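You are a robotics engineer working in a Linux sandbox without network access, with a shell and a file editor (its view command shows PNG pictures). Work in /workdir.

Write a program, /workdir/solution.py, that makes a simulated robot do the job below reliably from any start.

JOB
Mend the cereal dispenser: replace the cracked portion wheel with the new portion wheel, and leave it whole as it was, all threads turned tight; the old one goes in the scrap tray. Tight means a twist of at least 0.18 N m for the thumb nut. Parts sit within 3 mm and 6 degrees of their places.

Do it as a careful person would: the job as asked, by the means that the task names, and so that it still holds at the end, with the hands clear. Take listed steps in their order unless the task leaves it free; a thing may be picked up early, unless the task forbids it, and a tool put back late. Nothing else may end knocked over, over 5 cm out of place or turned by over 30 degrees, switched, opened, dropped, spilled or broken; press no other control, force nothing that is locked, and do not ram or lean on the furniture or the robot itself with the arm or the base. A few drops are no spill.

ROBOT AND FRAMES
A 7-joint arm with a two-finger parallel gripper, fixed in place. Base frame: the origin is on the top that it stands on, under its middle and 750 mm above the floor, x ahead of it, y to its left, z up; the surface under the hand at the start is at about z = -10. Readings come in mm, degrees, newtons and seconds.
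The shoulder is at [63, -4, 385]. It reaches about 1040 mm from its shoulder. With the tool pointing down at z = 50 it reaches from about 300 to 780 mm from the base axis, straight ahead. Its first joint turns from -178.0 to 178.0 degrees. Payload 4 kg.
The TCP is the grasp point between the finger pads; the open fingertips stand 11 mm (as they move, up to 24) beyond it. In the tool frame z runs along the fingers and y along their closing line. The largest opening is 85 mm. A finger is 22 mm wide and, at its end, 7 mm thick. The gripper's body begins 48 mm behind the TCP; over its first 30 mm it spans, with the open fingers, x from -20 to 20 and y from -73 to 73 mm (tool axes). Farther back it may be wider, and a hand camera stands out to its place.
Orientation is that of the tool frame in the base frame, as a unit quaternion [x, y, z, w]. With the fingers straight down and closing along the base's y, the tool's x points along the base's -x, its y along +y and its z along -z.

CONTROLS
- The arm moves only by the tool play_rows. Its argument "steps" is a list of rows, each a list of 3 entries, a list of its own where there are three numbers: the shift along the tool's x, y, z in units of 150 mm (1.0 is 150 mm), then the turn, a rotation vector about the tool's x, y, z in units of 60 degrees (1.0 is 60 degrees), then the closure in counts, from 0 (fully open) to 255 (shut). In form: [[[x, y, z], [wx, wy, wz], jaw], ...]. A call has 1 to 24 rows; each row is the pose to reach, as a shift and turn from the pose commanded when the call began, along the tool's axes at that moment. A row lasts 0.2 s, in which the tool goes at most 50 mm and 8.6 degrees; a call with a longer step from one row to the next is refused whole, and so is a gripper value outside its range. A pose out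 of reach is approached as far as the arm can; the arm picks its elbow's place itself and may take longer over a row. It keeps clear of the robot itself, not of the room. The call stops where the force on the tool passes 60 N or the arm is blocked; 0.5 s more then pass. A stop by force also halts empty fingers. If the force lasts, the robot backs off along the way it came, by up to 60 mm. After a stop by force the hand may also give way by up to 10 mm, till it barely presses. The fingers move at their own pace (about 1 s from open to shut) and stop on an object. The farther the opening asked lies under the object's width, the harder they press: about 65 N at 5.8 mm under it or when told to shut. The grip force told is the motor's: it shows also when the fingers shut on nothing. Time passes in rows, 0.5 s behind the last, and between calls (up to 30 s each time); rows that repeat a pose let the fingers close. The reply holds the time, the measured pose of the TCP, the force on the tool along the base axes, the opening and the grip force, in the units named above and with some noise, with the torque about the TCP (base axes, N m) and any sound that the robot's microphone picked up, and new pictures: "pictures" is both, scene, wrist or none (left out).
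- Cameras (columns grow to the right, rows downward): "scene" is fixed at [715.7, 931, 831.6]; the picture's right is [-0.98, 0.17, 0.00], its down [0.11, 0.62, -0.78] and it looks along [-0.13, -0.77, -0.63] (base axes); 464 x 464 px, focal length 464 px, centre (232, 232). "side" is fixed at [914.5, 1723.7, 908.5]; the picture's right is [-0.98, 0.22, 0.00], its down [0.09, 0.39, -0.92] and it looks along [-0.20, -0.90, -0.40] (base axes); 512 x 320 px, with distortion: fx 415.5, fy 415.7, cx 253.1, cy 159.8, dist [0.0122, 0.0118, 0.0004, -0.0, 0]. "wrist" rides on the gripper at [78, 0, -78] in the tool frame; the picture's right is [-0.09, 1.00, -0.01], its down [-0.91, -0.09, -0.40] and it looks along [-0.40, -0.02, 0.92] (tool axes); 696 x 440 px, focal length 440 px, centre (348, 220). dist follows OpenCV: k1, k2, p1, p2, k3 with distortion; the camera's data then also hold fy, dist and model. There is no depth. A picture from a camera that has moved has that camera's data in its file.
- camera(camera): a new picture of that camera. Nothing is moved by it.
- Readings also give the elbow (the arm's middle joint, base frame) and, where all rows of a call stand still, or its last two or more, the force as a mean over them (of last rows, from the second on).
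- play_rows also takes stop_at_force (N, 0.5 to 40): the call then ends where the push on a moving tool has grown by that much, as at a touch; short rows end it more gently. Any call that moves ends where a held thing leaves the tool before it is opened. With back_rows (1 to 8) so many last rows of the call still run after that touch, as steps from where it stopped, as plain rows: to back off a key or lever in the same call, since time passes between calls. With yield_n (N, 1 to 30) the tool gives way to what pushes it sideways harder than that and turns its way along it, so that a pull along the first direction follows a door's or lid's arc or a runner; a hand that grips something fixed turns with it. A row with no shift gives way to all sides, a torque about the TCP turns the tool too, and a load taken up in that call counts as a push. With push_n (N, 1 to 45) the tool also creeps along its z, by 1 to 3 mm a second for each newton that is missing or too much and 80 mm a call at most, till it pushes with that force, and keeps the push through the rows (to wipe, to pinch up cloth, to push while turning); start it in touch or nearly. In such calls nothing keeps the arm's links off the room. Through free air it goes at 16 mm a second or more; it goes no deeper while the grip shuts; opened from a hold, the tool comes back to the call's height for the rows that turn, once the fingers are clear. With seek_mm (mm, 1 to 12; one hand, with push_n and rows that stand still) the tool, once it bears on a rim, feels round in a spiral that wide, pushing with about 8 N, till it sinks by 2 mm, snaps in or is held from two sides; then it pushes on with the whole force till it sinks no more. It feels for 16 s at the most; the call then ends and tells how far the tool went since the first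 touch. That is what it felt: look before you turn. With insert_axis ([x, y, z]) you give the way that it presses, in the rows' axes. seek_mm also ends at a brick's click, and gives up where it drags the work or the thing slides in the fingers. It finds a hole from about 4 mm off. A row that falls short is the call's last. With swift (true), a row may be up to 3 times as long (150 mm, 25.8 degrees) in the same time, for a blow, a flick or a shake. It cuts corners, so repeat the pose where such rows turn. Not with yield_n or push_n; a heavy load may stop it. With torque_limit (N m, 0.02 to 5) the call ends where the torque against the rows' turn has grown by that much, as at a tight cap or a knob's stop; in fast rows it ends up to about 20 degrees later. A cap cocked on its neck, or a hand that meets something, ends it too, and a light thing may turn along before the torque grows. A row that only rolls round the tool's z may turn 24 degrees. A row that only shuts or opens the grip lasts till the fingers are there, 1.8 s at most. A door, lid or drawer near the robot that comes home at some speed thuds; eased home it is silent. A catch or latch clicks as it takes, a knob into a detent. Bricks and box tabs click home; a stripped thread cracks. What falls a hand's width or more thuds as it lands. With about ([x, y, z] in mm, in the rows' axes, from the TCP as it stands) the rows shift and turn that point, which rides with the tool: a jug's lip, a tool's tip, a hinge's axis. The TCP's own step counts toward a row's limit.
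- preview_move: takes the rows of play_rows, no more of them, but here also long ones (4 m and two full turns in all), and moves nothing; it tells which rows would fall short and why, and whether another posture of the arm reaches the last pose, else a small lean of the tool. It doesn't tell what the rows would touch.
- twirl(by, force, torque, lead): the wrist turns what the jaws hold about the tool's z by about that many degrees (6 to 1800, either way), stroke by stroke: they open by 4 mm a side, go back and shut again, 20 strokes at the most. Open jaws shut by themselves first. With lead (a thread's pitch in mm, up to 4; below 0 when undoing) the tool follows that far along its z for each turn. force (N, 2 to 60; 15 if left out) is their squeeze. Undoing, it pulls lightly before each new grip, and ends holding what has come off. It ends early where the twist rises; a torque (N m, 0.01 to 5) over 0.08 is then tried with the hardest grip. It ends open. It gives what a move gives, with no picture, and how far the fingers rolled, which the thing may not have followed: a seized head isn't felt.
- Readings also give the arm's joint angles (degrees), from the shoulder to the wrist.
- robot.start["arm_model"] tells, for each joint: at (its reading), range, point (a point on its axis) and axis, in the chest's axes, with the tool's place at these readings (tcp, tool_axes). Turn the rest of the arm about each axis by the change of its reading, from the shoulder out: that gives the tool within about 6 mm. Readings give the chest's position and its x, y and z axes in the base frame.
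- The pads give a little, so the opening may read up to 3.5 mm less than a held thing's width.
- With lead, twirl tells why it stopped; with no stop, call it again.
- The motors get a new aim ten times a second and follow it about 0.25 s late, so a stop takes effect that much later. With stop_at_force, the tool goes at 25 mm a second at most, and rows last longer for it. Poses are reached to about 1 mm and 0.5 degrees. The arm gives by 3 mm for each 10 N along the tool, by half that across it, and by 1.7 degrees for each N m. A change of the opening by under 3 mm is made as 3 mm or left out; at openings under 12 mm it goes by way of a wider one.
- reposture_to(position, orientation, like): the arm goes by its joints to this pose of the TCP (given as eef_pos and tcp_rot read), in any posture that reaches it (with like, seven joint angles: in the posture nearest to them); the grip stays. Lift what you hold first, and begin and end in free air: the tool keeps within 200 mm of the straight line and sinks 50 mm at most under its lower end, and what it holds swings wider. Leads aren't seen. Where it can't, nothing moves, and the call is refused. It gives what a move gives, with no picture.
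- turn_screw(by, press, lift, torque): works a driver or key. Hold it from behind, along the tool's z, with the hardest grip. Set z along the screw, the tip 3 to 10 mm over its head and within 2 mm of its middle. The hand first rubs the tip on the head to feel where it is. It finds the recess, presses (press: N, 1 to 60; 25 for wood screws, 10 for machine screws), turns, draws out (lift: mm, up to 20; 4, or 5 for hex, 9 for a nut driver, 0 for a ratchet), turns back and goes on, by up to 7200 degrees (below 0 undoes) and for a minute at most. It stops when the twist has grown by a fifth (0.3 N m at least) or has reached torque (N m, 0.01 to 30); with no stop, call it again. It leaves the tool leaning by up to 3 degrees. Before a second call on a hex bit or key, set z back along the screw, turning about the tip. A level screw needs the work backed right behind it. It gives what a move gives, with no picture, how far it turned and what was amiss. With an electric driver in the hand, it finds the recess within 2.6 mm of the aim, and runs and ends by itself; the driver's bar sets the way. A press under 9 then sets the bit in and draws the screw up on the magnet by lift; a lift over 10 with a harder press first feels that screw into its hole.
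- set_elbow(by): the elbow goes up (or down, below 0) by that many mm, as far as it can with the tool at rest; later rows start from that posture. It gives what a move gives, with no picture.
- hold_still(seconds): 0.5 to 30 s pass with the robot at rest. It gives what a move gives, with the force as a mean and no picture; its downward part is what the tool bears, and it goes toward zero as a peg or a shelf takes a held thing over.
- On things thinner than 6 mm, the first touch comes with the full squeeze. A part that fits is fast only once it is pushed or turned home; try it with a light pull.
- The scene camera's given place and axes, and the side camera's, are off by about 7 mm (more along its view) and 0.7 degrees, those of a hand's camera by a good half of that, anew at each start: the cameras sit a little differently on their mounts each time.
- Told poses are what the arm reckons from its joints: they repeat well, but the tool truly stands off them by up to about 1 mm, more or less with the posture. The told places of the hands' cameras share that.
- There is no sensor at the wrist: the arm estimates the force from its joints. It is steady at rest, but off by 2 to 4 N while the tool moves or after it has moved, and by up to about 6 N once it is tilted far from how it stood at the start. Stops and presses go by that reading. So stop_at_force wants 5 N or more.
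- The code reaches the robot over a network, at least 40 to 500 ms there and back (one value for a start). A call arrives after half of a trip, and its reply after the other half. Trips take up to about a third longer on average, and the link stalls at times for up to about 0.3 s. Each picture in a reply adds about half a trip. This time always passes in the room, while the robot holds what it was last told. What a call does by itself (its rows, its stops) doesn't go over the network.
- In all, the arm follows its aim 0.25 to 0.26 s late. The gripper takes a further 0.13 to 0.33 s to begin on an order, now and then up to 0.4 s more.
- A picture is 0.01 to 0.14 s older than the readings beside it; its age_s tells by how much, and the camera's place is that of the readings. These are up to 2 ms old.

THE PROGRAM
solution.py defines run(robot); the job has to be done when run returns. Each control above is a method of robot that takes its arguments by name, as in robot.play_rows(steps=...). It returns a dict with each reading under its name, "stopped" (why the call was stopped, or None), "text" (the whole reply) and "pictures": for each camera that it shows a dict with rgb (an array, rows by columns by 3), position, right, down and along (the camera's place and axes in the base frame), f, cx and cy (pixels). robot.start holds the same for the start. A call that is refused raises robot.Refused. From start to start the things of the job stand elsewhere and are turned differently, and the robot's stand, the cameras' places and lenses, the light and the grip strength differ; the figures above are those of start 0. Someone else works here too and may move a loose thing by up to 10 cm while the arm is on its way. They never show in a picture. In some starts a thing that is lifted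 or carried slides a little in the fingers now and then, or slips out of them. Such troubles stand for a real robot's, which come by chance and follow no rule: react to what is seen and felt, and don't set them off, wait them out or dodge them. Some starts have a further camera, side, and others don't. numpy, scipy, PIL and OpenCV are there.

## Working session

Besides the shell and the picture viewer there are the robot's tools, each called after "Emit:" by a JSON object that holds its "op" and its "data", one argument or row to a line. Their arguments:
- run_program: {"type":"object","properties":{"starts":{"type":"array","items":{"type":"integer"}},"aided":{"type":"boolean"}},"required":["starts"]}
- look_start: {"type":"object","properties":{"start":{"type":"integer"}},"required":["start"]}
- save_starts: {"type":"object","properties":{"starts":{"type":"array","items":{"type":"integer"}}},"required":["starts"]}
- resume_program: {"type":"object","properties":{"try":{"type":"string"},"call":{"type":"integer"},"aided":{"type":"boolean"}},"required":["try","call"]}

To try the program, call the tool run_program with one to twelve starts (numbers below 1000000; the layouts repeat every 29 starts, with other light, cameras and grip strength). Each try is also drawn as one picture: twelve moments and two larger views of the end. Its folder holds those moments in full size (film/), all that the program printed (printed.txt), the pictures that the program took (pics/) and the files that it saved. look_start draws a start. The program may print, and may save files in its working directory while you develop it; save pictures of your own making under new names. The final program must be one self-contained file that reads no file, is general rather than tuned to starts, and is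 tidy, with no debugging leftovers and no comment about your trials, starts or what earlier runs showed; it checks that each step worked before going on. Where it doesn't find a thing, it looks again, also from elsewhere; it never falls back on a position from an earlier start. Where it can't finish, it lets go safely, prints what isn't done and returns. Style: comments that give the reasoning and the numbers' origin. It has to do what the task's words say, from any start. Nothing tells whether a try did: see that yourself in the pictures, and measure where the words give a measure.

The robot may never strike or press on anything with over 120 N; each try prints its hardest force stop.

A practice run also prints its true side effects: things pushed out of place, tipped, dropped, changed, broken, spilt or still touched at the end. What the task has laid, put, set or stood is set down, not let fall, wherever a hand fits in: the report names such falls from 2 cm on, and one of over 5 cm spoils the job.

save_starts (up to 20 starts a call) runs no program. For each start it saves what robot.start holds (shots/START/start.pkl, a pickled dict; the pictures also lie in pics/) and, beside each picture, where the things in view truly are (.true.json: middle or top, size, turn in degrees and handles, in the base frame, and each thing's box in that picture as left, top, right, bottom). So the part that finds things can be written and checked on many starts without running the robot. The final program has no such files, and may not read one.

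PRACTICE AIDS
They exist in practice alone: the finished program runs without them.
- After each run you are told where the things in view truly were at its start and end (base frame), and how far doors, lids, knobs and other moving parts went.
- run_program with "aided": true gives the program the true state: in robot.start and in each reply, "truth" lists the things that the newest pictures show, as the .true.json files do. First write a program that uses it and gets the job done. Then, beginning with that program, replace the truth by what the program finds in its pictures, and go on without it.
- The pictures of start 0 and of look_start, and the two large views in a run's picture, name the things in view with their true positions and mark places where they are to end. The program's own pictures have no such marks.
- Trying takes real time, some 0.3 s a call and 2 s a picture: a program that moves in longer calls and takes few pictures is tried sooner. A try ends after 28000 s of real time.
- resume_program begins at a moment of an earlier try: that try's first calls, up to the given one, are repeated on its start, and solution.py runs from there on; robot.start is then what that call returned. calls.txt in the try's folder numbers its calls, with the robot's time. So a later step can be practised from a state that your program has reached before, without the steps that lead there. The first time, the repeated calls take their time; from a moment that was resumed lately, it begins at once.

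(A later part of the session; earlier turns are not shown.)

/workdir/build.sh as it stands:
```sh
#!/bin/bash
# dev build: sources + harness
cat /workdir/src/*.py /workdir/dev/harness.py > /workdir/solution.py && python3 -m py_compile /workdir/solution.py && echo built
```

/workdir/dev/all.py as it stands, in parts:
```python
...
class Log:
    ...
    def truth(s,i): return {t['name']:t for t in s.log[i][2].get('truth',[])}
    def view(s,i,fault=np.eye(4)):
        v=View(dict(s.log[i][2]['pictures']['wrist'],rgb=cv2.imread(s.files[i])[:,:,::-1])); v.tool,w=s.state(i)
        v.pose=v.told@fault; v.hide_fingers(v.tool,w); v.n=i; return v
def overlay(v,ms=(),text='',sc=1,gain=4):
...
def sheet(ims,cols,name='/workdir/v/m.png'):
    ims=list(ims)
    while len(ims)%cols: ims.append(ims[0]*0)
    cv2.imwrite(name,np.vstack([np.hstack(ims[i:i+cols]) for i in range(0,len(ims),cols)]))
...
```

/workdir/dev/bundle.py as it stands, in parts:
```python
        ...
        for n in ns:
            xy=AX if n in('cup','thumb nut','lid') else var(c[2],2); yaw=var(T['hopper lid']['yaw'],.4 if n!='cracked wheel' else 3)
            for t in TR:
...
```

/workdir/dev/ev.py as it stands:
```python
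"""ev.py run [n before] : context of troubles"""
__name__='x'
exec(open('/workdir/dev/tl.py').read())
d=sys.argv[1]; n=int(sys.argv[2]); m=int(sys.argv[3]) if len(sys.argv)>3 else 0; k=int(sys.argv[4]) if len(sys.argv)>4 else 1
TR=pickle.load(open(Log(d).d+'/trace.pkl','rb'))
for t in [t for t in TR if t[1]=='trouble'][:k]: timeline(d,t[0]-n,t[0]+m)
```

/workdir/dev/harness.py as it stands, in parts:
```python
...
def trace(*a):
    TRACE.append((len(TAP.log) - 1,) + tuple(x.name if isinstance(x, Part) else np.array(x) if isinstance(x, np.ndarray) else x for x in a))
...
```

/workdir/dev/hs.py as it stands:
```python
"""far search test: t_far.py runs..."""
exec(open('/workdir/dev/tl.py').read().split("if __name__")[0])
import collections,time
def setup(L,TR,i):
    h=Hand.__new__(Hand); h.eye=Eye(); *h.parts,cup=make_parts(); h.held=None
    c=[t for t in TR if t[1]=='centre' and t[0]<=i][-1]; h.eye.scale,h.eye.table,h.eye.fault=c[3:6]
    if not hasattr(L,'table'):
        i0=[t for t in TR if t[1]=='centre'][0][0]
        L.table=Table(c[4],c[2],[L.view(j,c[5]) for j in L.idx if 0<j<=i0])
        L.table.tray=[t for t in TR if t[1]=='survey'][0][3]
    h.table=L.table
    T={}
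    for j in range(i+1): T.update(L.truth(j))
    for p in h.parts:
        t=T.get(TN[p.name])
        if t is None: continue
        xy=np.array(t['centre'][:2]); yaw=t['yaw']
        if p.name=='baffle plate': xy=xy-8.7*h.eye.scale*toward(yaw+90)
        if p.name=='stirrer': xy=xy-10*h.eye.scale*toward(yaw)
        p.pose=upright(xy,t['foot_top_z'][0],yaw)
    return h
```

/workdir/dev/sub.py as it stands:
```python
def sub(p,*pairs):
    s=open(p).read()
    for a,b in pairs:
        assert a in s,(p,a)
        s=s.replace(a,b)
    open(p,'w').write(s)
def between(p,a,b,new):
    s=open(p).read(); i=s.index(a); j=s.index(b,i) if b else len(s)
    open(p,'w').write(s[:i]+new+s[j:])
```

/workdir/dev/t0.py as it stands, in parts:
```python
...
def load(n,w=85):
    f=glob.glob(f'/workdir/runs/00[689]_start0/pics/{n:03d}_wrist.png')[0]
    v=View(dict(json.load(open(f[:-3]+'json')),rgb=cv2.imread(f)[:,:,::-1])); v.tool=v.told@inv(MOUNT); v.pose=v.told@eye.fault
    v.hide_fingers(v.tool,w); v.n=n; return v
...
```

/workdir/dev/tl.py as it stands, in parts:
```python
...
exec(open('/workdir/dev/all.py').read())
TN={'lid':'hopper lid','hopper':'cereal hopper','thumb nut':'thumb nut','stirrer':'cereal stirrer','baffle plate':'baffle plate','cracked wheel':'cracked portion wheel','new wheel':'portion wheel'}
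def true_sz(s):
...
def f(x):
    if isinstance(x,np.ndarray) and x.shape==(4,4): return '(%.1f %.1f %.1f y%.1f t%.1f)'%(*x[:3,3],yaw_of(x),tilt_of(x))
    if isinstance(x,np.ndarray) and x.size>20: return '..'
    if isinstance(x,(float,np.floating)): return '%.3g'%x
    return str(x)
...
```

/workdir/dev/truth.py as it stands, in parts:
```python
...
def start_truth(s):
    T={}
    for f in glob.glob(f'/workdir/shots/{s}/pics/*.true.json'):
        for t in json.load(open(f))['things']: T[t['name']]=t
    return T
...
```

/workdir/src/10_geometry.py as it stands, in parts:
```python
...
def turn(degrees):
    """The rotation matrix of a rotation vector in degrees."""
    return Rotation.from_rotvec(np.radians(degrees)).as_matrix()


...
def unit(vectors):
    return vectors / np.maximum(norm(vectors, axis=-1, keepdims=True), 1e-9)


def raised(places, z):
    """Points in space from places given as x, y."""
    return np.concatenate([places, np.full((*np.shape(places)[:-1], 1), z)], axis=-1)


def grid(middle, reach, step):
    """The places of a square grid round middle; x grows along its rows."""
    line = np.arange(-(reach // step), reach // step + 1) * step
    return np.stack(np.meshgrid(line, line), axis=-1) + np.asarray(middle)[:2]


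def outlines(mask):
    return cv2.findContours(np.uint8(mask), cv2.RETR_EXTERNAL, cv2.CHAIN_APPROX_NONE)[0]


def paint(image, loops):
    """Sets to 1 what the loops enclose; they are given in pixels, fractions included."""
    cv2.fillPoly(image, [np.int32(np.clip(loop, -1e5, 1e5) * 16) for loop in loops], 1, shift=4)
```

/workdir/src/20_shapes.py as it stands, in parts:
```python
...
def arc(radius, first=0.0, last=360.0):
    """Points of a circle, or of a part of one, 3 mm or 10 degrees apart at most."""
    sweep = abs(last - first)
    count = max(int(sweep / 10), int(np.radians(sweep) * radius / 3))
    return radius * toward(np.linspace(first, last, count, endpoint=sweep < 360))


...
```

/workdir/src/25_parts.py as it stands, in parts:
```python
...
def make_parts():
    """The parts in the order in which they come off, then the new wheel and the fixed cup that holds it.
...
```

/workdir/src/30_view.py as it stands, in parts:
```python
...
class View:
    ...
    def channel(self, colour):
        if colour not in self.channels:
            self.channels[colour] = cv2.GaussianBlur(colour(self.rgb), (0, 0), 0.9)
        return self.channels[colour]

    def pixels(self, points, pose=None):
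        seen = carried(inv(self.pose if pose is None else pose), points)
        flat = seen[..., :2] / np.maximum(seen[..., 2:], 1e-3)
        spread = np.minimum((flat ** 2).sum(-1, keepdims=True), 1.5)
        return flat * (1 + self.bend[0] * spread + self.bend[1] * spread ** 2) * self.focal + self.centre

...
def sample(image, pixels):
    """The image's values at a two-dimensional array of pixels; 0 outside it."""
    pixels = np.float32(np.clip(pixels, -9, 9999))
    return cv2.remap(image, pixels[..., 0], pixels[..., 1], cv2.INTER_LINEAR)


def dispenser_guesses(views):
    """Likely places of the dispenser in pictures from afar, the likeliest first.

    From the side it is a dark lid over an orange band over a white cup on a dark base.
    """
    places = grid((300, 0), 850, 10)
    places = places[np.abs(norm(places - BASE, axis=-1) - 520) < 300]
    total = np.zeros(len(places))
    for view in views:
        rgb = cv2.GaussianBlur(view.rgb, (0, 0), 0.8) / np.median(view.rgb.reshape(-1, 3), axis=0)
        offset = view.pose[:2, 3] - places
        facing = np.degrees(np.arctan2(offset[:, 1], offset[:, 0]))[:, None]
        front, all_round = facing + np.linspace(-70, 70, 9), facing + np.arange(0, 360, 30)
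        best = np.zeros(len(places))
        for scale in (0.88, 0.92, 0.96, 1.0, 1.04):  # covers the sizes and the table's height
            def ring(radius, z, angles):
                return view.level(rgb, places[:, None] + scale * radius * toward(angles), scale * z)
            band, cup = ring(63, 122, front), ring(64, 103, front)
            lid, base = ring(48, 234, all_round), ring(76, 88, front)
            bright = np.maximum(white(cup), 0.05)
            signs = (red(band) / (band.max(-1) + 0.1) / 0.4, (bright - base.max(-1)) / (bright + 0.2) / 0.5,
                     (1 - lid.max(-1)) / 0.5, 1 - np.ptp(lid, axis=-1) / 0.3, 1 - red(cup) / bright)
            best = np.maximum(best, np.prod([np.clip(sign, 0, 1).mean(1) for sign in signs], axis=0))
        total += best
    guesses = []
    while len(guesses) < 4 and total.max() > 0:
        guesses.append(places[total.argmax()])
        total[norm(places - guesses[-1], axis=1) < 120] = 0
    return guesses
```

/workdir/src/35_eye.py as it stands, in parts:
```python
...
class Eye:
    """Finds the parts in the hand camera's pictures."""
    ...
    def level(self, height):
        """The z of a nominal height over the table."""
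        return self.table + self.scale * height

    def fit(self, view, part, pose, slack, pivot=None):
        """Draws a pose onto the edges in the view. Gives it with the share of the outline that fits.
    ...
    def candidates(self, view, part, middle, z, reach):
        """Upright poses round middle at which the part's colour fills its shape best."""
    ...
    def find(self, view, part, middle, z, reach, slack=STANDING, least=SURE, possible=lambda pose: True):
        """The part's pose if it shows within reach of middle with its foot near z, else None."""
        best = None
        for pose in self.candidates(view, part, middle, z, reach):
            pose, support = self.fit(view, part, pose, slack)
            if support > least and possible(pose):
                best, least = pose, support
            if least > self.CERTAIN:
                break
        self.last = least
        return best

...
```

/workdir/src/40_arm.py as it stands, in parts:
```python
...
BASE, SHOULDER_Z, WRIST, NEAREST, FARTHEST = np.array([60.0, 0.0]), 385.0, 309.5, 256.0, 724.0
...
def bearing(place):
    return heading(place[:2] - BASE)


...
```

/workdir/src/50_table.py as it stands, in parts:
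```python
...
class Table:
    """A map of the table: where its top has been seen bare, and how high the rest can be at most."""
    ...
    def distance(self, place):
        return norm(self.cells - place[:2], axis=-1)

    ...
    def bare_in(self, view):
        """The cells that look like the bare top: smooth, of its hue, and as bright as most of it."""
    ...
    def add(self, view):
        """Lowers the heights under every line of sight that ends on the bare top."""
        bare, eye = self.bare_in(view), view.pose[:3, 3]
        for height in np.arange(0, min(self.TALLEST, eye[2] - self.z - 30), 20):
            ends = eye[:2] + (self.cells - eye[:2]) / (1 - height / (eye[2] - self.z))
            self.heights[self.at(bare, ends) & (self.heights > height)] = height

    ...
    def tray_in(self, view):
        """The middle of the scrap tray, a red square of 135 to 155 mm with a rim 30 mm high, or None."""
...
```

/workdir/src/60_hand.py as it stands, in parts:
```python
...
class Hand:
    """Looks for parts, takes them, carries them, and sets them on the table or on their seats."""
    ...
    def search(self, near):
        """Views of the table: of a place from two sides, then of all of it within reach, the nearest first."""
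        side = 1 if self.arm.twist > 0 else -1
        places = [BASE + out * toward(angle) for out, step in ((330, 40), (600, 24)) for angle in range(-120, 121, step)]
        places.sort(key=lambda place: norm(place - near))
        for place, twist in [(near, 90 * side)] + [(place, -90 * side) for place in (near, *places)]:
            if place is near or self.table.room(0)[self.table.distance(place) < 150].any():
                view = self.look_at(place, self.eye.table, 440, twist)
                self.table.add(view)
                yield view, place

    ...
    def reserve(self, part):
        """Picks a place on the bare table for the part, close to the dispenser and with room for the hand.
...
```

```bash
cd /workdir && cat > /tmp/t.py <<'EOF'
exec(open('/workdir/dev/hs.py').read())
L=Log('024_start49'); e=Eye(); p=make_parts()[0]; ims=[]
for i in (4,6,8,12):
    v=L.view(i); z=e.level(p.seat); ms=[]
    for c in e.candidates(v,p,np.array((535.3,239.8)),z,60)[:3]:
        q,s=e.fit(v,p,c,Eye.ROUGH); print(i,f(c),f(q),s); ms.append((p,q,e.scale))
    ims.append(overlay(v,ms[:1],str(i),.75,1))
sheet(ims,2)
for d in sorted(glob.glob('/workdir/runs/01[6-9]*')+glob.glob('/workdir/runs/02[34]*')):
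    TR=pickle.load(open(d+'/trace.pkl','rb'))
    w=[(t[2][:3] if t[1]=='walk' else 'g',round(float(t[4]),2)) for t in TR if t[1] in('walk','guess') and t[4]<.66]
    if w: print(d[-11:],w)
EOF
python3 /tmp/t.py
```

```text
4 (523.3 261.8 212.6 y0.0 t0.0) (535.3 239.8 182.5 y0.0 t0.0) 0.7413793103448276
6 (527.3 257.8 212.6 y0.0 t0.0) (527.6 243.9 184.7 y0.0 t0.0) 0.8448275862068966
8 (543.3 251.8 212.6 y0.0 t0.0) (531.8 244.8 204.5 y0.0 t0.0) 0.28160919540229884
12 (541.3 257.8 212.6 y0.0 t0.0) (527.7 244.2 199.4 y0.0 t0.0) 0.3620689655172414
016_start29 [('cup', 0.63)]
016_start31 [('cup', 0.63)]
016_start32 [('baf', 0.63), ('cup', 0.63), ('cup', 0.63)]
017_start33 [('cup', 0.56)]
017_start34 [('cup', 0.63)]
018_start38 [('baf', 0.66)]
018_start41 [('baf', 0.57)]
018_start43 [('lid', 0.55)]
019_start41 [('baf', 0.63), ('cup', 0.61)]
019_start43 [('lid', 0.55)]
023_start41 [('cup', 0.64)]
023_start44 [('lid', 0.55), ('cup', 0.66)]
024_start48 [('cup', 0.64)]
024_start49 [('lid', 0.55), ('lid', 0.55), ('g', 0.55), ('lid', 0.55), ('lid', 0.55), ('lid', 0.55), ('g', 0.55)]
024_start51 [('cup', 0.61)]
024_start53 [('lid', 0.55)]
```

View /workdir/v/m.png

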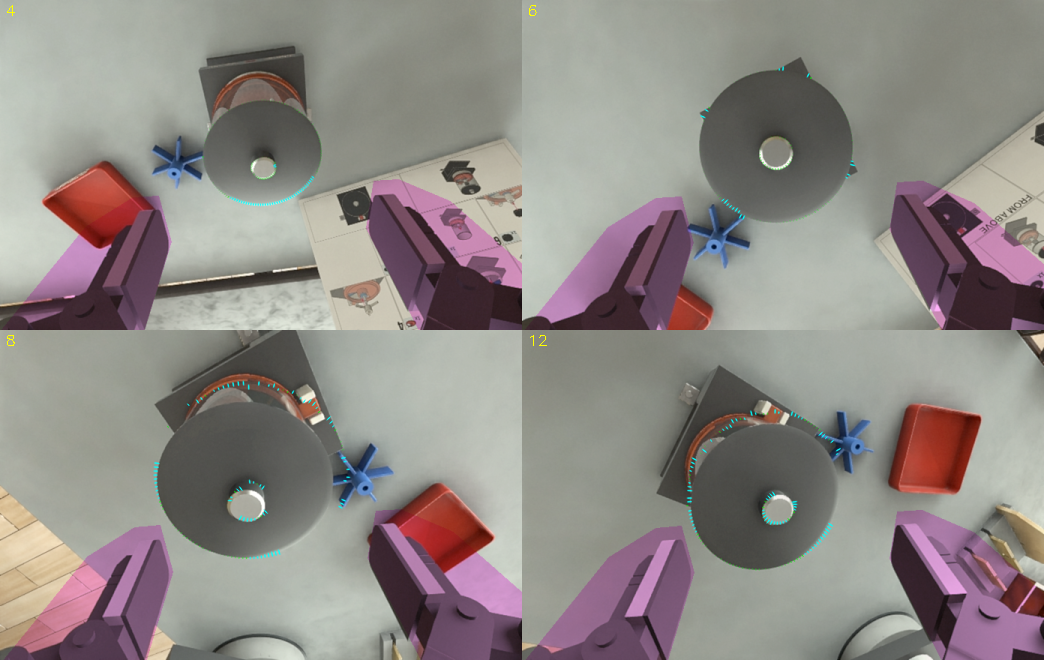

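```bash
cd /workdir && cat > /tmp/e.py <<'EOF'
exec(open('dev/sub.py').read())
sub('src/35_eye.py',('''        for pose in self.candidates(view, part, middle, z, reach):
''','''        levels = z + slack[2] * np.array((0, -1.5, 1.5) if slack[2] > 10 else (0,))
        for pose in chain.from_iterable(self.candidates(view, part, middle, level, reach) for level in levels):
'''))
sub('src/30_view.py',('''    places = places[np.abs(norm(places - BASE, axis=-1) - 520) < 300]
''','''    places = places[(np.abs(norm(places - BASE, axis=-1) - 520) < 300) & (unit(places - BASE)[..., 0] > -0.25)]
'''))
sub('src/60_hand.py',('((330, 40), (600, 24)) for angle in range(-120, 121, step)','((330, 35), (600, 21)) for angle in range(-105, 106, step)'))
EOF
python3 /tmp/e.py; cat > /tmp/t.py <<'EOF'
exec(open('/workdir/dev/hs.py').read())
e=Eye(); p=make_parts()[0]; S=[]
for d in sorted(glob.glob('/workdir/runs/01[6-8]*')+glob.glob('/workdir/runs/02[34]*')):
    L=Log(d.split('/')[-1]); TR=pickle.load(open(d+'/trace.pkl','rb')); ax=np.array(start_truth(L.start%29)['hopper lid']['centre'][:2])
    for t in [t for t in TR if t[1]=='guess' or t[1]=='walk' and t[2]=='lid'][:5]:
        e.find(L.view(t[0]),p,ax+(5,-5),e.level(p.seat),160 if t[1]=='guess' else 60,Eye.ROUGH); S.append(e.last)
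print(len(S),np.sort(S)[:10])
B=[]
for s in range(29):
    T=start_truth(s); B.append([(round(bearing(np.array(T[n].get('centre',T[n].get('top'))))),round(norm(np.array(T[n].get('centre',T[n].get('top'))[:2])-BASE))) if n in T else (0,500) for n in ('hopper lid','portion wheel','scrap')])
B=np.array(B); print(B.min(0),B.max(0),B.argmin(0),B.argmax(0))
EOF
python3 /tmp/t.py
```

```text
160 [0.66 0.67 0.69 0.69 0.69 0.7  0.7  0.71 0.71 0.71]
[[-40 370]
 [-57 232]
 [-86 260]] [[ 78 684]
 [ 70 628]
 [ 69 716]] [[21  5]
 [21  8]
 [24  0]] [[13 22]
 [13  1]
 [16 27]]
```

```bash
cd /workdir && ./build.sh
```

```text
built
```

Emit:
{"op": "run_program", "data": {
  "starts": [49,52,55,56,57,58,59,60],
  "aided": true
}}

```text
start 49: the program ran to its end; ended at 705 s after 326 calls; force stops 0; side effects: none; picture: runs/025_start49/film.png
truly, at the start (base frame, mm): portion wheel middle [506.0, 63.0, 20.0], turned 64.0 degrees; baffle plate middle [532.0, 243.0, 113.0], turned -129.0 degrees; cereal stirrer middle [520.0, 240.0, 137.0], turned -129.0 degrees; cereal hopper middle [526.0, 248.0, 158.0], turned -129.0 degrees; hopper lid middle [526.0, 248.0, 217.0], turned -129.0 degrees; thumb nut middle [526.0, 248.0, 154.0], turned -129.0 degrees; cracked portion wheel middle [526.0, 248.0, 103.0], turned -129.0 degrees; scrap top [457.0, -111.0, 0.0], turned -107.0 degrees
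truly, at the end (base frame, mm): portion wheel middle [526.0, 248.0, 103.0], turned 55.0 degrees; baffle plate middle [532.0, 243.0, 113.0], turned -128.0 degrees; cereal stirrer middle [520.0, 241.0, 137.0], turned -130.0 degrees; cereal hopper middle [526.0, 249.0, 158.0], turned -127.0 degrees; hopper lid middle [526.0, 248.0, 217.0], turned -128.0 degrees; thumb nut middle [526.0, 248.0, 154.0], turned 173.0 degrees; cracked portion wheel middle [457.0, -112.0, 24.0], turned 99.0 degrees; scrap top [458.0, -111.0, 0.0], turned -107.0 degrees; scrap tray middle [458.0, -111.0, 12.0], turned -107.0 degrees
The dispenser is mended.
real 595 s, cpu 17, calls 326

start 52: the program ran to its end; ended at 654 s after 340 calls; force stops 0; side effects: none; picture: runs/025_start52/film.png
truly, at the start (base frame, mm): portion wheel middle [259.0, 158.0, 15.0], turned -149.0 degrees; baffle plate middle [511.0, 156.0, 110.0], turned -143.0 degrees; cereal stirrer middle [499.0, 157.0, 135.0], turned -143.0 degrees; cereal hopper middle [506.0, 163.0, 157.0], turned -143.0 degrees; hopper lid middle [506.0, 163.0, 218.0], turned -143.0 degrees; thumb nut middle [506.0, 163.0, 153.0], turned -143.0 degrees; cracked portion wheel middle [506.0, 163.0, 101.0], turned -143.0 degrees
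truly, at the end (base frame, mm): portion wheel middle [507.0, 163.0, 101.0], turned 156.0 degrees; baffle plate middle [511.0, 156.0, 110.0], turned -143.0 degrees; cereal stirrer middle [499.0, 157.0, 135.0], turned -143.0 degrees; cereal hopper middle [506.0, 162.0, 157.0], turned -144.0 degrees; hopper lid middle [506.0, 162.0, 218.0], turned -143.0 degrees; thumb nut middle [506.0, 163.0, 153.0], turned -19.0 degrees; cracked portion wheel middle [382.0, -53.0, 19.0], turned 71.0 degrees; scrap top [383.0, -52.0, -6.0], turned -107.0 degrees; scrap tray middle [383.0, -52.0, 5.0], turned -107.0 degrees; handle board middle [61.0, -315.0, 65.0], turned -167.0 degrees; cross divider middle [48.0, -259.0, 19.0], turned -167.0 degrees; cross divider middle [35.0, -203.0, 19.0], turned -167.0 degrees; divider rest middle [48.0, -259.0, 1.0], turned -167.0 degrees
The dispenser is mended.
real 562 s, cpu 14, calls 340

start 55: the program ran to its end; ended at 665 s after 342 calls; force stops 0; side effects: none; picture: runs/025_start55/film.png
truly, at the start (base frame, mm): portion wheel middle [379.0, 80.0, 18.0], turned 70.0 degrees; baffle plate middle [560.0, 229.0, 114.0], turned -132.0 degrees; cereal stirrer middle [548.0, 228.0, 139.0], turned -132.0 degrees; cereal hopper middle [554.0, 235.0, 161.0], turned -132.0 degrees; hopper lid middle [554.0, 235.0, 223.0], turned -132.0 degrees; thumb nut middle [554.0, 235.0, 157.0], turned -132.0 degrees; cracked portion wheel middle [554.0, 235.0, 105.0], turned -132.0 degrees; scrap top [435.0, -99.0, -2.0], turned -127.0 degrees
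truly, at the end (base frame, mm): portion wheel middle [554.0, 235.0, 105.0], turned 49.0 degrees; baffle plate middle [561.0, 229.0, 114.0], turned -133.0 degrees; cereal stirrer middle [547.0, 228.0, 139.0], turned -141.0 degrees; cereal hopper middle [554.0, 235.0, 161.0], turned -142.0 degrees; hopper lid middle [554.0, 235.0, 223.0], turned -134.0 degrees; thumb nut middle [554.0, 235.0, 157.0], turned -69.0 degrees; cracked portion wheel middle [434.0, -101.0, 23.0], turned 93.0 degrees; scrap top [435.0, -99.0, -2.0], turned -127.0 degrees; scrap tray middle [435.0, -99.0, 10.0], turned -127.0 degrees; handle board middle [254.0, -261.0, 62.0], turned -78.0 degrees
The dispenser is mended.
real 594 s, cpu 18, calls 342

start 56: the program ran to its end; ended at 692 s after 356 calls; force stops 0; side effects: none; picture: runs/025_start56/film.png
truly, at the start (base frame, mm): portion wheel middle [472.0, 248.0, 23.0], turned 123.0 degrees; baffle plate middle [286.0, 310.0, 119.0], turned 7.0 degrees; cereal stirrer middle [297.0, 303.0, 144.0], turned 7.0 degrees; cereal hopper middle [287.0, 302.0, 166.0], turned 7.0 degrees; hopper lid middle [287.0, 302.0, 228.0], turned 7.0 degrees; thumb nut middle [287.0, 302.0, 161.0], turned 7.0 degrees; cracked portion wheel middle [287.0, 302.0, 109.0], turned 7.0 degrees; scrap top [680.0, 358.0, 2.0], turned 7.0 degrees; leaflet middle [-12.0, 527.0, 121.0], turned 16.0 degrees
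truly, at the end (base frame, mm): portion wheel middle [287.0, 302.0, 109.0], turned 120.0 degrees; baffle plate middle [287.0, 311.0, 119.0], turned 8.0 degrees; cereal stirrer middle [297.0, 303.0, 144.0], turned 7.0 degrees; cereal hopper middle [288.0, 303.0, 166.0], turned 6.0 degrees; hopper lid middle [287.0, 302.0, 228.0], turned 7.0 degrees; thumb nut middle [287.0, 302.0, 161.0], turned 122.0 degrees; cracked portion wheel middle [681.0, 361.0, 27.0], turned 20.0 degrees; scrap top [680.0, 358.0, 2.0], turned 7.0 degrees; scrap tray middle [680.0, 358.0, 14.0], turned 7.0 degrees; cross divider middle [868.0, 387.0, 23.0], turned -17.0 degrees; handle board middle [897.0, 484.0, 64.0], turned -17.0 degrees; cross divider middle [883.0, 435.0, 23.0], turned -17.0 degrees; divider rest middle [883.0, 435.0, 7.0], turned -17.0 degrees
the scrap tray is nowhere to be seen; trying again
The dispenser is mended.
real 580 s, cpu 25, calls 356

start 57: the program ran to its end; ended at 733 s after 331 calls; force stops 0; side effects: none; picture: runs/025_start57/film.png
truly, at the start (base frame, mm): portion wheel middle [297.0, 168.0, 22.0], turned -25.0 degrees; baffle plate middle [390.0, 328.0, 116.0], turned -121.0 degrees; cereal stirrer middle [379.0, 323.0, 140.0], turned -121.0 degrees; cereal hopper middle [383.0, 332.0, 161.0], turned -121.0 degrees; hopper lid middle [383.0, 332.0, 221.0], turned -121.0 degrees; thumb nut middle [383.0, 332.0, 157.0], turned -121.0 degrees; cracked portion wheel middle [383.0, 332.0, 106.0], turned -121.0 degrees; scrap top [439.0, 71.0, 2.0], turned -142.0 degrees
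truly, at the end (base frame, mm): portion wheel middle [383.0, 332.0, 106.0], turned -64.0 degrees; baffle plate middle [391.0, 328.0, 116.0], turned -120.0 degrees; cereal stirrer middle [378.0, 323.0, 140.0], turned -120.0 degrees; cereal hopper middle [384.0, 332.0, 161.0], turned -120.0 degrees; hopper lid middle [384.0, 332.0, 221.0], turned -121.0 degrees; thumb nut middle [383.0, 332.0, 157.0], turned -131.0 degrees; cracked portion wheel middle [439.0, 70.0, 26.0], turned 111.0 degrees; scrap top [439.0, 71.0, 2.0], turned -142.0 degrees; scrap tray middle [439.0, 71.0, 13.0], turned -142.0 degrees
The dispenser is mended.
real 631 s, cpu 18, calls 331

start 58: the program ran to its end; ended at 737 s after 331 calls; force stops 0; side effects: none; picture: runs/025_start58/film.png
truly, at the start (base frame, mm): portion wheel middle [403.0, 82.0, 15.0], turned 101.0 degrees; baffle plate middle [559.0, 138.0, 109.0], turned -143.0 degrees; cereal stirrer middle [547.0, 139.0, 133.0], turned -143.0 degrees; cereal hopper middle [555.0, 144.0, 155.0], turned -143.0 degrees; hopper lid middle [555.0, 144.0, 215.0], turned -143.0 degrees; thumb nut middle [555.0, 144.0, 150.0], turned -143.0 degrees; cracked portion wheel middle [555.0, 144.0, 99.0], turned -143.0 degrees; scrap top [311.0, -68.0, -5.0], turned -161.0 degrees
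truly, at the end (base frame, mm): portion wheel middle [555.0, 145.0, 99.0], turned 36.0 degrees; baffle plate middle [559.0, 138.0, 109.0], turned -143.0 degrees; cereal stirrer middle [547.0, 139.0, 133.0], turned -142.0 degrees; cereal hopper middle [555.0, 145.0, 155.0], turned -143.0 degrees; hopper lid middle [555.0, 145.0, 215.0], turned -143.0 degrees; thumb nut middle [555.0, 144.0, 150.0], turned -48.0 degrees; cracked portion wheel middle [312.0, -69.0, 19.0], turned 81.0 degrees; scrap top [311.0, -68.0, -5.0], turned -161.0 degrees; scrap tray middle [311.0, -68.0, 7.0], turned -161.0 degrees; handle board middle [141.0, -329.0, 67.0], turned -159.0 degrees; cross divider middle [101.0, -220.0, 20.0], turned -159.0 degrees; cross divider middle [121.0, -275.0, 20.0], turned -159.0 degrees; divider rest middle [121.0, -275.0, 2.0], turned -159.0 degrees
The dispenser is mended.
real 634 s, cpu 15, calls 331

start 59: the program ran to its end; ended at 781 s after 384 calls; force stops 0; side effects: none; picture: runs/025_start59/film.png
truly, at the start (base frame, mm): portion wheel middle [615.0, 293.0, 22.0], turned -159.0 degrees; baffle plate middle [457.0, 166.0, 115.0], turned -2.0 degrees; cereal stirrer middle [466.0, 157.0, 139.0], turned -2.0 degrees; cereal hopper middle [456.0, 158.0, 160.0], turned -2.0 degrees; hopper lid middle [456.0, 158.0, 220.0], turned -2.0 degrees; thumb nut middle [456.0, 158.0, 156.0], turned -2.0 degrees; cracked portion wheel middle [456.0, 158.0, 105.0], turned -2.0 degrees; scrap top [760.0, 133.0, 2.0], turned -11.0 degrees
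truly, at the end (base frame, mm): portion wheel middle [457.0, 158.0, 105.0], turned 178.0 degrees; baffle plate middle [457.0, 166.0, 115.0], turned -2.0 degrees; cereal stirrer middle [451.0, 150.0, 139.0], turned -124.0 degrees; cereal hopper middle [457.0, 158.0, 160.0], turned 0.0 degrees; hopper lid middle [457.0, 158.0, 220.0], turned -2.0 degrees; thumb nut middle [456.0, 158.0, 156.0], turned 179.0 degrees; cracked portion wheel middle [761.0, 135.0, 26.0], turned 82.0 degrees; scrap top [760.0, 133.0, 2.0], turned -11.0 degrees; scrap tray middle [760.0, 133.0, 13.0], turned -11.0 degrees
something is in the way of the stirrer; trying again
   [162] heard: thud
The dispenser is mended.
real 661 s, cpu 26, calls 384

start 60: the program ran to its end; ended at 628 s after 318 calls; force stops 0; side effects: none; picture: runs/025_start60/film.png
truly, at the start (base frame, mm): portion wheel middle [289.0, 136.0, 19.0], turned -141.0 degrees; baffle plate middle [432.0, 274.0, 123.0], turned -131.0 degrees; cereal stirrer middle [418.0, 272.0, 150.0], turned -131.0 degrees; cereal hopper middle [425.0, 280.0, 173.0], turned -131.0 degrees; hopper lid middle [425.0, 280.0, 240.0], turned -131.0 degrees; thumb nut middle [425.0, 280.0, 169.0], turned -131.0 degrees; cracked portion wheel middle [425.0, 280.0, 112.0], turned -131.0 degrees; scrap top [424.0, -64.0, -4.0], turned -131.0 degrees
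truly, at the end (base frame, mm): portion wheel middle [426.0, 280.0, 112.0], turned 170.0 degrees; baffle plate middle [433.0, 275.0, 123.0], turned -131.0 degrees; cereal stirrer middle [419.0, 272.0, 150.0], turned -131.0 degrees; cereal hopper middle [426.0, 280.0, 173.0], turned -133.0 degrees; hopper lid middle [425.0, 280.0, 240.0], turned -131.0 degrees; thumb nut middle [425.0, 280.0, 169.0], turned -83.0 degrees; cracked portion wheel middle [426.0, -64.0, 23.0], turned -79.0 degrees; scrap top [425.0, -64.0, -4.0], turned -131.0 degrees; scrap tray middle [425.0, -64.0, 7.0], turned -131.0 degrees; handle board middle [105.0, -287.0, 68.0], turned -123.0 degrees; cross divider middle [56.0, -256.0, 22.0], turned -123.0 degrees
The dispenser is mended.
real 521 s, cpu 16, calls 318
```

```bash
cd /workdir && python3 dev/tl.py 025_start59 -t | grep -v "walk\|pull\|stroke\|tighten\|calib" | sed -n 8,32p | cut -c1-150; python3 dev/ev.py 025_start59 6 8 | cut -c1-150;  python3 dev/tl.py 025_start59 158 164 | cut -c1-150; python3 dev/tl.py 025_start56 -t | grep "trouble\|survey\|cracked"| cut -c1-150
```

```text
    41 hover hopper 0 0.898
    44 gripped hopper (456.8 157.7 109.0 y0.0 t0.0)
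    47 down hopper (440.4 -59.9 -2.3 y-0.1 t0.0) -2.13
    59 centre [456.49 158.15] 0.93 -2.96 (-1.2 -0.9 -0.2 y0.1 t0.4)
    59 yaws thumb nut [40.41 39.87 40.52 42.07]
    59 yaws stirrer [-2.53 -2.54]
    124 down thumb nut (300.2 239.7 -2.0 y-99.9 t0.2) -2.96
    130 hover stirrer 0 0.55
    133 gripped stirrer (456.7 157.8 129.1 y-2.5 t0.0)
    137 hold stirrer (327.0 442.9 68.4 y50.1 t3.0) (327.6 446.5 71.0 y48.7 t7.4) 0.173
    137 trouble something is in the way of the stirrer
    143 hold stirrer (744.8 -105.5 17.3 y-39.9 t0.6) (742.9 -105.2 17.6 y-48.4 t1.1) 0.152
    149 hold stirrer (215.7 235.8 17.4 y-39.9 t0.2) (213.4 236.0 18.0 y-50.1 t0.7) 0.194
    156 hold stirrer (621.2 409.7 17.0 y19.9 t0.7) (621.4 409.8 16.8 y14.6 t1.5) 0.2
    170 hover stirrer 0.396 0.887
    174 gripped stirrer (576.1 493.4 -3.0 y102.0 t0.0)
    177 down stirrer (375.6 350.3 -2.9 y159.8 t0.1) -2.96
    182 hover baffle plate 0 0.948
    185 gripped baffle plate (456.4 158.2 104.9 y-2.2 t0.0)
    188 down baffle plate (611.0 -30.4 -2.7 y-29.9 t0.0) -2.96
    201 centre [456.46 158.14] 0.93 -2.77 (-1.5 -0.6 -0.6 y0.1 t0.4)
    201 yaws cracked wheel [-2.58 -2.55 -2.5  -2.61]
    204 hover cracked wheel 0 0.828
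    207 gripped cracked wheel (456.4 158.3 80.9 y-2.6 t0.0)
    212 down cracked wheel (760.8 135.7 1.6 y79.9 t0.1) 2.23
025_start59 [ 0.93 -2.15]
131 t290 3 457.1 158.6 178.8 tw6 w 44.9 g0 F1 -1 -0 Tz 0.23 
132 t291 4 stop_a=7.0 456.4 157.9 161.9 tw5 w 44.9 g0 F2 0 1 Tz 0.25 
133 t293 1 456.4 157.8 162.1 tw5 w 22.3 g66 F2 0 1 Tz 0.25 
    133 gripped stirrer (456.7 157.8 129.1 y-2.5 t0.0)
134 t295 9 stop_a=25 456.5 157.9 199.5 tw5 w 22.3 g66 F1 -0 0 Tz 0.04  cereal stirr 466 157 foot 167 y-2 t0
135 t300 17 326.6 440.8 101.1 tw21 w 21.2 g67 F1 -26 28 Tz 0.05  cereal stirr 332 448 foot 46 y46 t50 leaflet 186 511 foot -3 y-2 t0
136 t301 17 stop_a=7.0 326.5 441.0 101.4 tw21 w 21.2 g67 F2 -5 4 Tz 0.11 row 1: the force on the tool  cereal stirr 332 448 foot 46 y46 t51 leaflet 18
137 PIC 168_ 
    137 hold stirrer (327.0 442.9 68.4 y50.1 t3.0) (327.6 446.5 71.0 y48.7 t7.4) 0.173
    137 trouble something is in the way of the stirrer
138 t302 3 stop_a=25 326.0 441.6 111.4 tw21 w 21.2 g67 F3 -1 0 Tz 0.1  cereal stirr 331 449 foot 57 y46 t51 leaflet 186 511 foot -2 y-2 t0
139 t307 21 701.4 91.0 317.4 tw4 w 21.2 g67 F0 0 1 Tz 0.06  cereal stirr 710 89 foot 263 y-21 t49
140 t310 13 745.4 -104.4 89.4 tw-2 w 21.2 g66 F1 -1 2 Tz 0.22  cereal stirr 752 -109 foot 35 y-43 t49
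141 t314 15 stop_a=7.0 744.7 -105.3 50.5 tw-1 w 21.2 g67 F-0 2 3 Tz 0.06 row 12: the force on the tool cereal stirr 752 -110 foot -4 y-42 t48
142 t315 6 stop_a=7.0 744.9 -105.2 50.3 tw-2 w 21.2 g66 F0 1 2 Tz 0.23 row 3: the force on the tool  cereal stirr 752 -110 foot -4 y-42 t48
143 PIC 175_ 
    143 hold stirrer (744.8 -105.5 17.3 y-39.9 t0.6) (742.9 -105.2 17.6 y-48.4 t1.1) 0.152
144 t316 3 stop_a=25 744.5 -105.3 60.4 tw-2 w 21.2 g67 F-1 -0 1 Tz -0.04  cereal stirr 751 -110 foot 6 y-42 t48
145 t321 21 374.7 247.5 257.4 tw-49 w 21.2 g67 F1 0 3 Tz 0.09  cereal stirr 382 242 foot 204 y-42 t49
025_start59 [ 0.93 -2.15]
158 t348 1 620.5 410.4 50.2 tw13 w 21.6 g4 F-0 1 -0 Tz 0.11  cereal stirr 628 414 foot -3 y19 t48
159 t349 1 620.5 410.4 50.2 tw13 w 24.4 g0 F0 1 -0 Tz 0.12  cereal stirr 627 415 foot -3 y18 t48
160 t350 1 621.3 409.7 49.8 tw13 w 33.1 g0 F0 0 0 Tz 0.04  cereal stirr 624 417 foot -3 y18 t48
161 t353 12 stop_a=25 620.6 410.1 99.7 tw13 w 33.1 g0 F-2 -1 2 Tz 0.12  cereal stirr 624 417 foot 47 y18 t48
162 t357 17 556.2 464.9 319.6 tw83 w 84.9 g0 F0 -0 2 Tz 0.16  cereal stirr 585 490 foot -2 y-18 t0
163 PIC 197_ 
164 t363 16 578.8 489.5 196.2 tw0 w 84.9 g0 F0 -1 2 Tz 0.03 
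    48 trouble the scrap tray is nowhere to be seen
    67 survey (473.6 246.9 -1.0 y3.1 t0.0) [686.38 357.64] ..
    190 yaws cracked wheel [7.04 6.98 7.04 6.99]
    193 hover cracked wheel 0 0.932
    196 gripped cracked wheel (287.4 301.4 84.2 y7.0 t0.0)
    201 down cracked wheel (681.2 360.5 2.1 y20.0 t0.3) 2.61
```

```bash
cd /workdir && cat > /tmp/t.py <<'EOF'
exec(open('/workdir/dev/hs.py').read())
L=Log('025_start59'); TR=pickle.load(open(L.d+'/trace.pkl','rb')); h=setup(L,TR,137); ims=[]; P=np.array([327.,443.])
for i in [i for i in L.idx if 0<i<60]:
    v=L.view(i,h.eye.fault); b=h.table.bare_in(v); near=h.table.distance(P)<50
    if b[near].mean()>.1:
        im=overlay(v,text=str(i),sc=.66)
        for q in v.pixels(raised(h.table.cells[b],h.table.z))[::2]: cv2.circle(im,tuple(np.int32(q*.66)),0,(0,255,0))
        cv2.polylines(im,[np.int32(v.pixels(raised(P+arc(42),h.table.z))*.66)],True,(0,0,255)); ims.append(im)
print(len(ims)); ims=ims[:3]+[overlay(L.view(137),sc=.66)]
L=Log('025_start56'); 
for i in [i for i in L.idx if 12<i<48]:
    v=L.view(i)
    if sample(v.open,v.pixels(np.array([[[680,358,0.]]])))[0,0]>.5 and len(ims)<9: ims.append(overlay(v,text='56 %d'%i,sc=.66))
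sheet(ims,3)
EOF
python3 /tmp/t.py
```

```text
4
```

View /workdir/v/m.png

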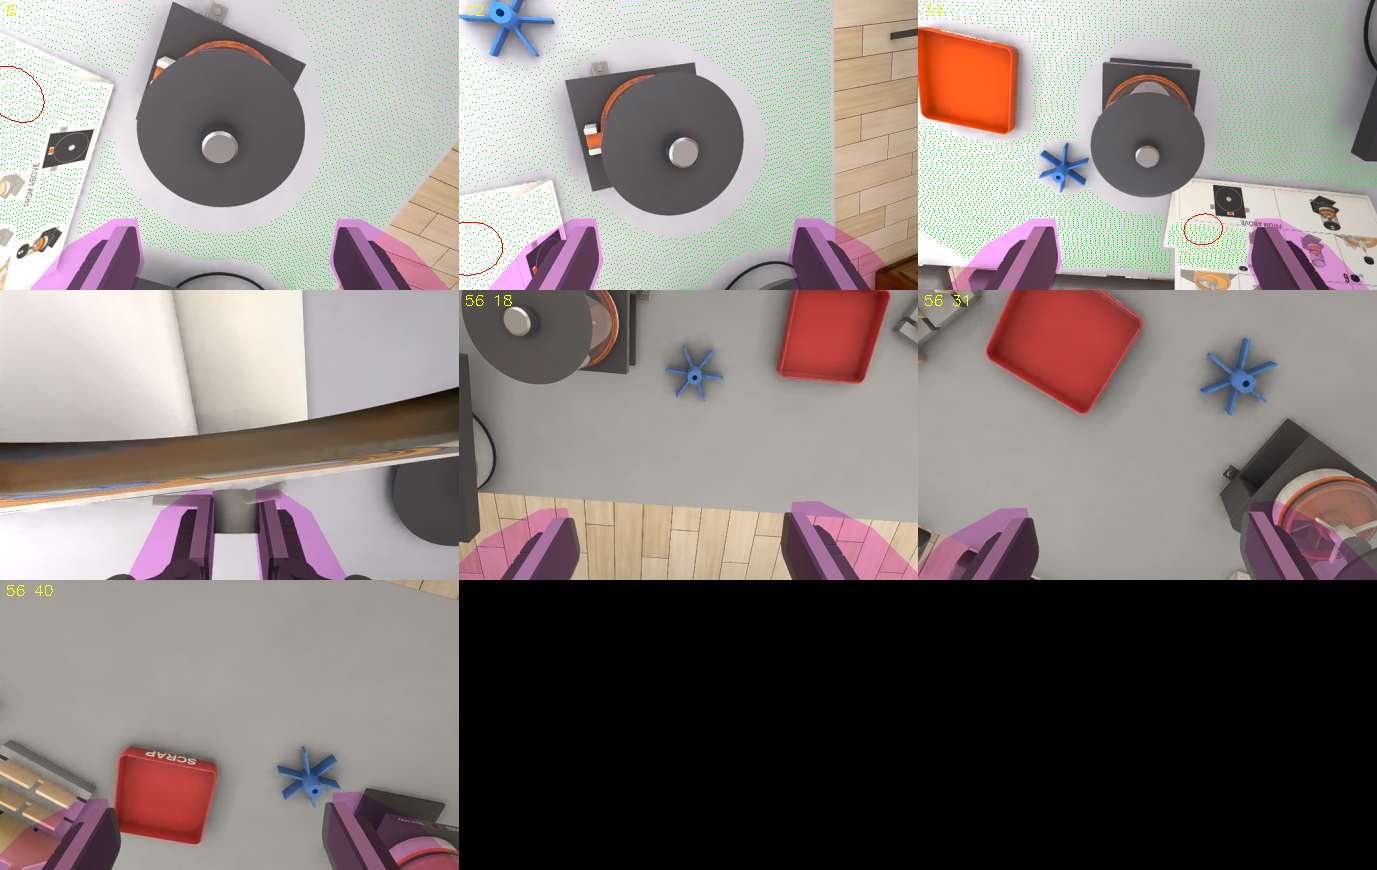

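```bash
cd /workdir && cat > dev/t_leaf.py <<'EOF'
exec(open('/workdir/dev/hs.py').read())
ims=[]; seen=set(); out=[]
for d in sorted(glob.glob('/workdir/runs/01[6-9]*')+glob.glob('/workdir/runs/02[3-9]*')+glob.glob('/workdir/runs/0[3-9]*'))[::-1]:
    s=int(d.split('start')[-1])
    if s in seen or not glob.glob(d+'/trace.pkl'): continue
    L=Log(d.split('/')[-1]); TR=pickle.load(open(d+'/trace.pkl','rb')); C=[t for t in TR if t[1]=='centre']
    if len(C)<2: continue
    seen.add(s); T={}
    for j in range(len(L.log))[::-1]: T.update(L.truth(j))
    c=C[0]; sv=[t for t in TR if t[1]=='survey'][0]
    vs=[L.view(j,c[5]) for j in L.idx if 0<j<=c[0]]; tb=Table(c[4],c[2],vs)
    for t in TR:
        if t[1]=='walk' and t[2]=='baffle plate': tb.add(L.view(t[0],c[5]))
    im=cv2.applyColorMap(np.uint8(tb.heights*.9),cv2.COLORMAP_VIRIDIS); px=lambda p:np.int32((p-tb.cells[0,0])/5)
    if 'leaflet' in T:
        t=T['leaflet']; R=turn((0,0,t['yaw']))[:2,:2]; loc=(tb.cells-t['centre'][:2])@R; sz=np.array(t['size'][:2])
        inside=(np.abs(loc)<sz/2-(15,35)).all(-1); out.append('%d:%.2f'%(s,(tb.heights[inside]==0).mean()))
        cv2.polylines(im,[px(t['centre'][:2]+(np.array([(1,1),(1,-1),(-1,-1),(-1,1)])*sz/2)@R.T)],True,(0,0,255))
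    h=Hand.__new__(Hand); h.parts=make_parts()[:-1]; h.eye=Eye(); h.eye.scale,h.eye.table=c[3],c[4]; h.table=tb; h.berths={}; h.parts[-1].pose=sv[2]
    ok=[h.reserve(h.parts[i]) for i in (1,4,0,3,2)]
    for m,r,_ in h.berths.values(): cv2.circle(im,tuple(px(m)),int(r/5),(255,255,255))
    im=cv2.resize(im[80:370,130:380],None,fx=.8,fy=.8,interpolation=cv2.INTER_AREA); cv2.putText(im,'%d %s'%(s,'' if all(ok) else 'NO'),(2,12),0,.45,(0,0,0)); ims.append(im)
print(*out); sheet(ims[:40],8)
EOF
python3 dev/t_leaf.py; cat > /tmp/t.py <<'EOF'
exec(open('/workdir/dev/hs.py').read())
L=Log('025_start56'); TR=pickle.load(open(L.d+'/trace.pkl','rb')); h=setup(L,TR,40); view=L.view(40,h.eye.fault); self=h.table
print(self.tray_in(view))
cells = grid(view.pose[:2, 3], 600, 2.5)
ruddy = np.float32(view.channel(red) / (10 - view.channel(dark)) > 0.4)
for loop in outlines(ruddy):
    paint(ruddy, [cv2.convexHull(loop)[:, 0]])
covered = np.minimum(*(view.level(ruddy, cells, self.z + z) for z in (0, 28))) > 0.5
unseen = np.minimum(*(view.level(view.open, cells, self.z + z) for z in (0, 28))) < 0.99
unseen = cv2.dilate(np.uint8(unseen), np.ones((5, 5)))
for loop in outlines(covered):
    middle, sides, _ = cv2.minAreaRect(loop)
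    if min(sides)>20: print(np.array(sides)*2.5,unseen[loop[:, 0, 1], loop[:, 0, 0]].mean(),cv2.contourArea(loop)/np.prod(sides))
EOF
python3 /tmp/t.py
```

```text
60:0.00 59:0.60 58:0.00 57:0.05 56:0.00 55:0.00 52:0.00 49:0.17 54:0.81 53:0.00 51:0.00 50:0.00 48:0.00 47:0.00 46:0.00 45:0.00 44:0.00 41:0.00 40:0.00 39:0.00 37:0.00 43:0.00 42:0.00 38:0.18 36:0.00 35:0.00 34:0.00 33:0.00 32:0.00 31:0.00 30:0.00 29:0.00
None
[152.25 149.77] 0.15 0.9414808440461969
```

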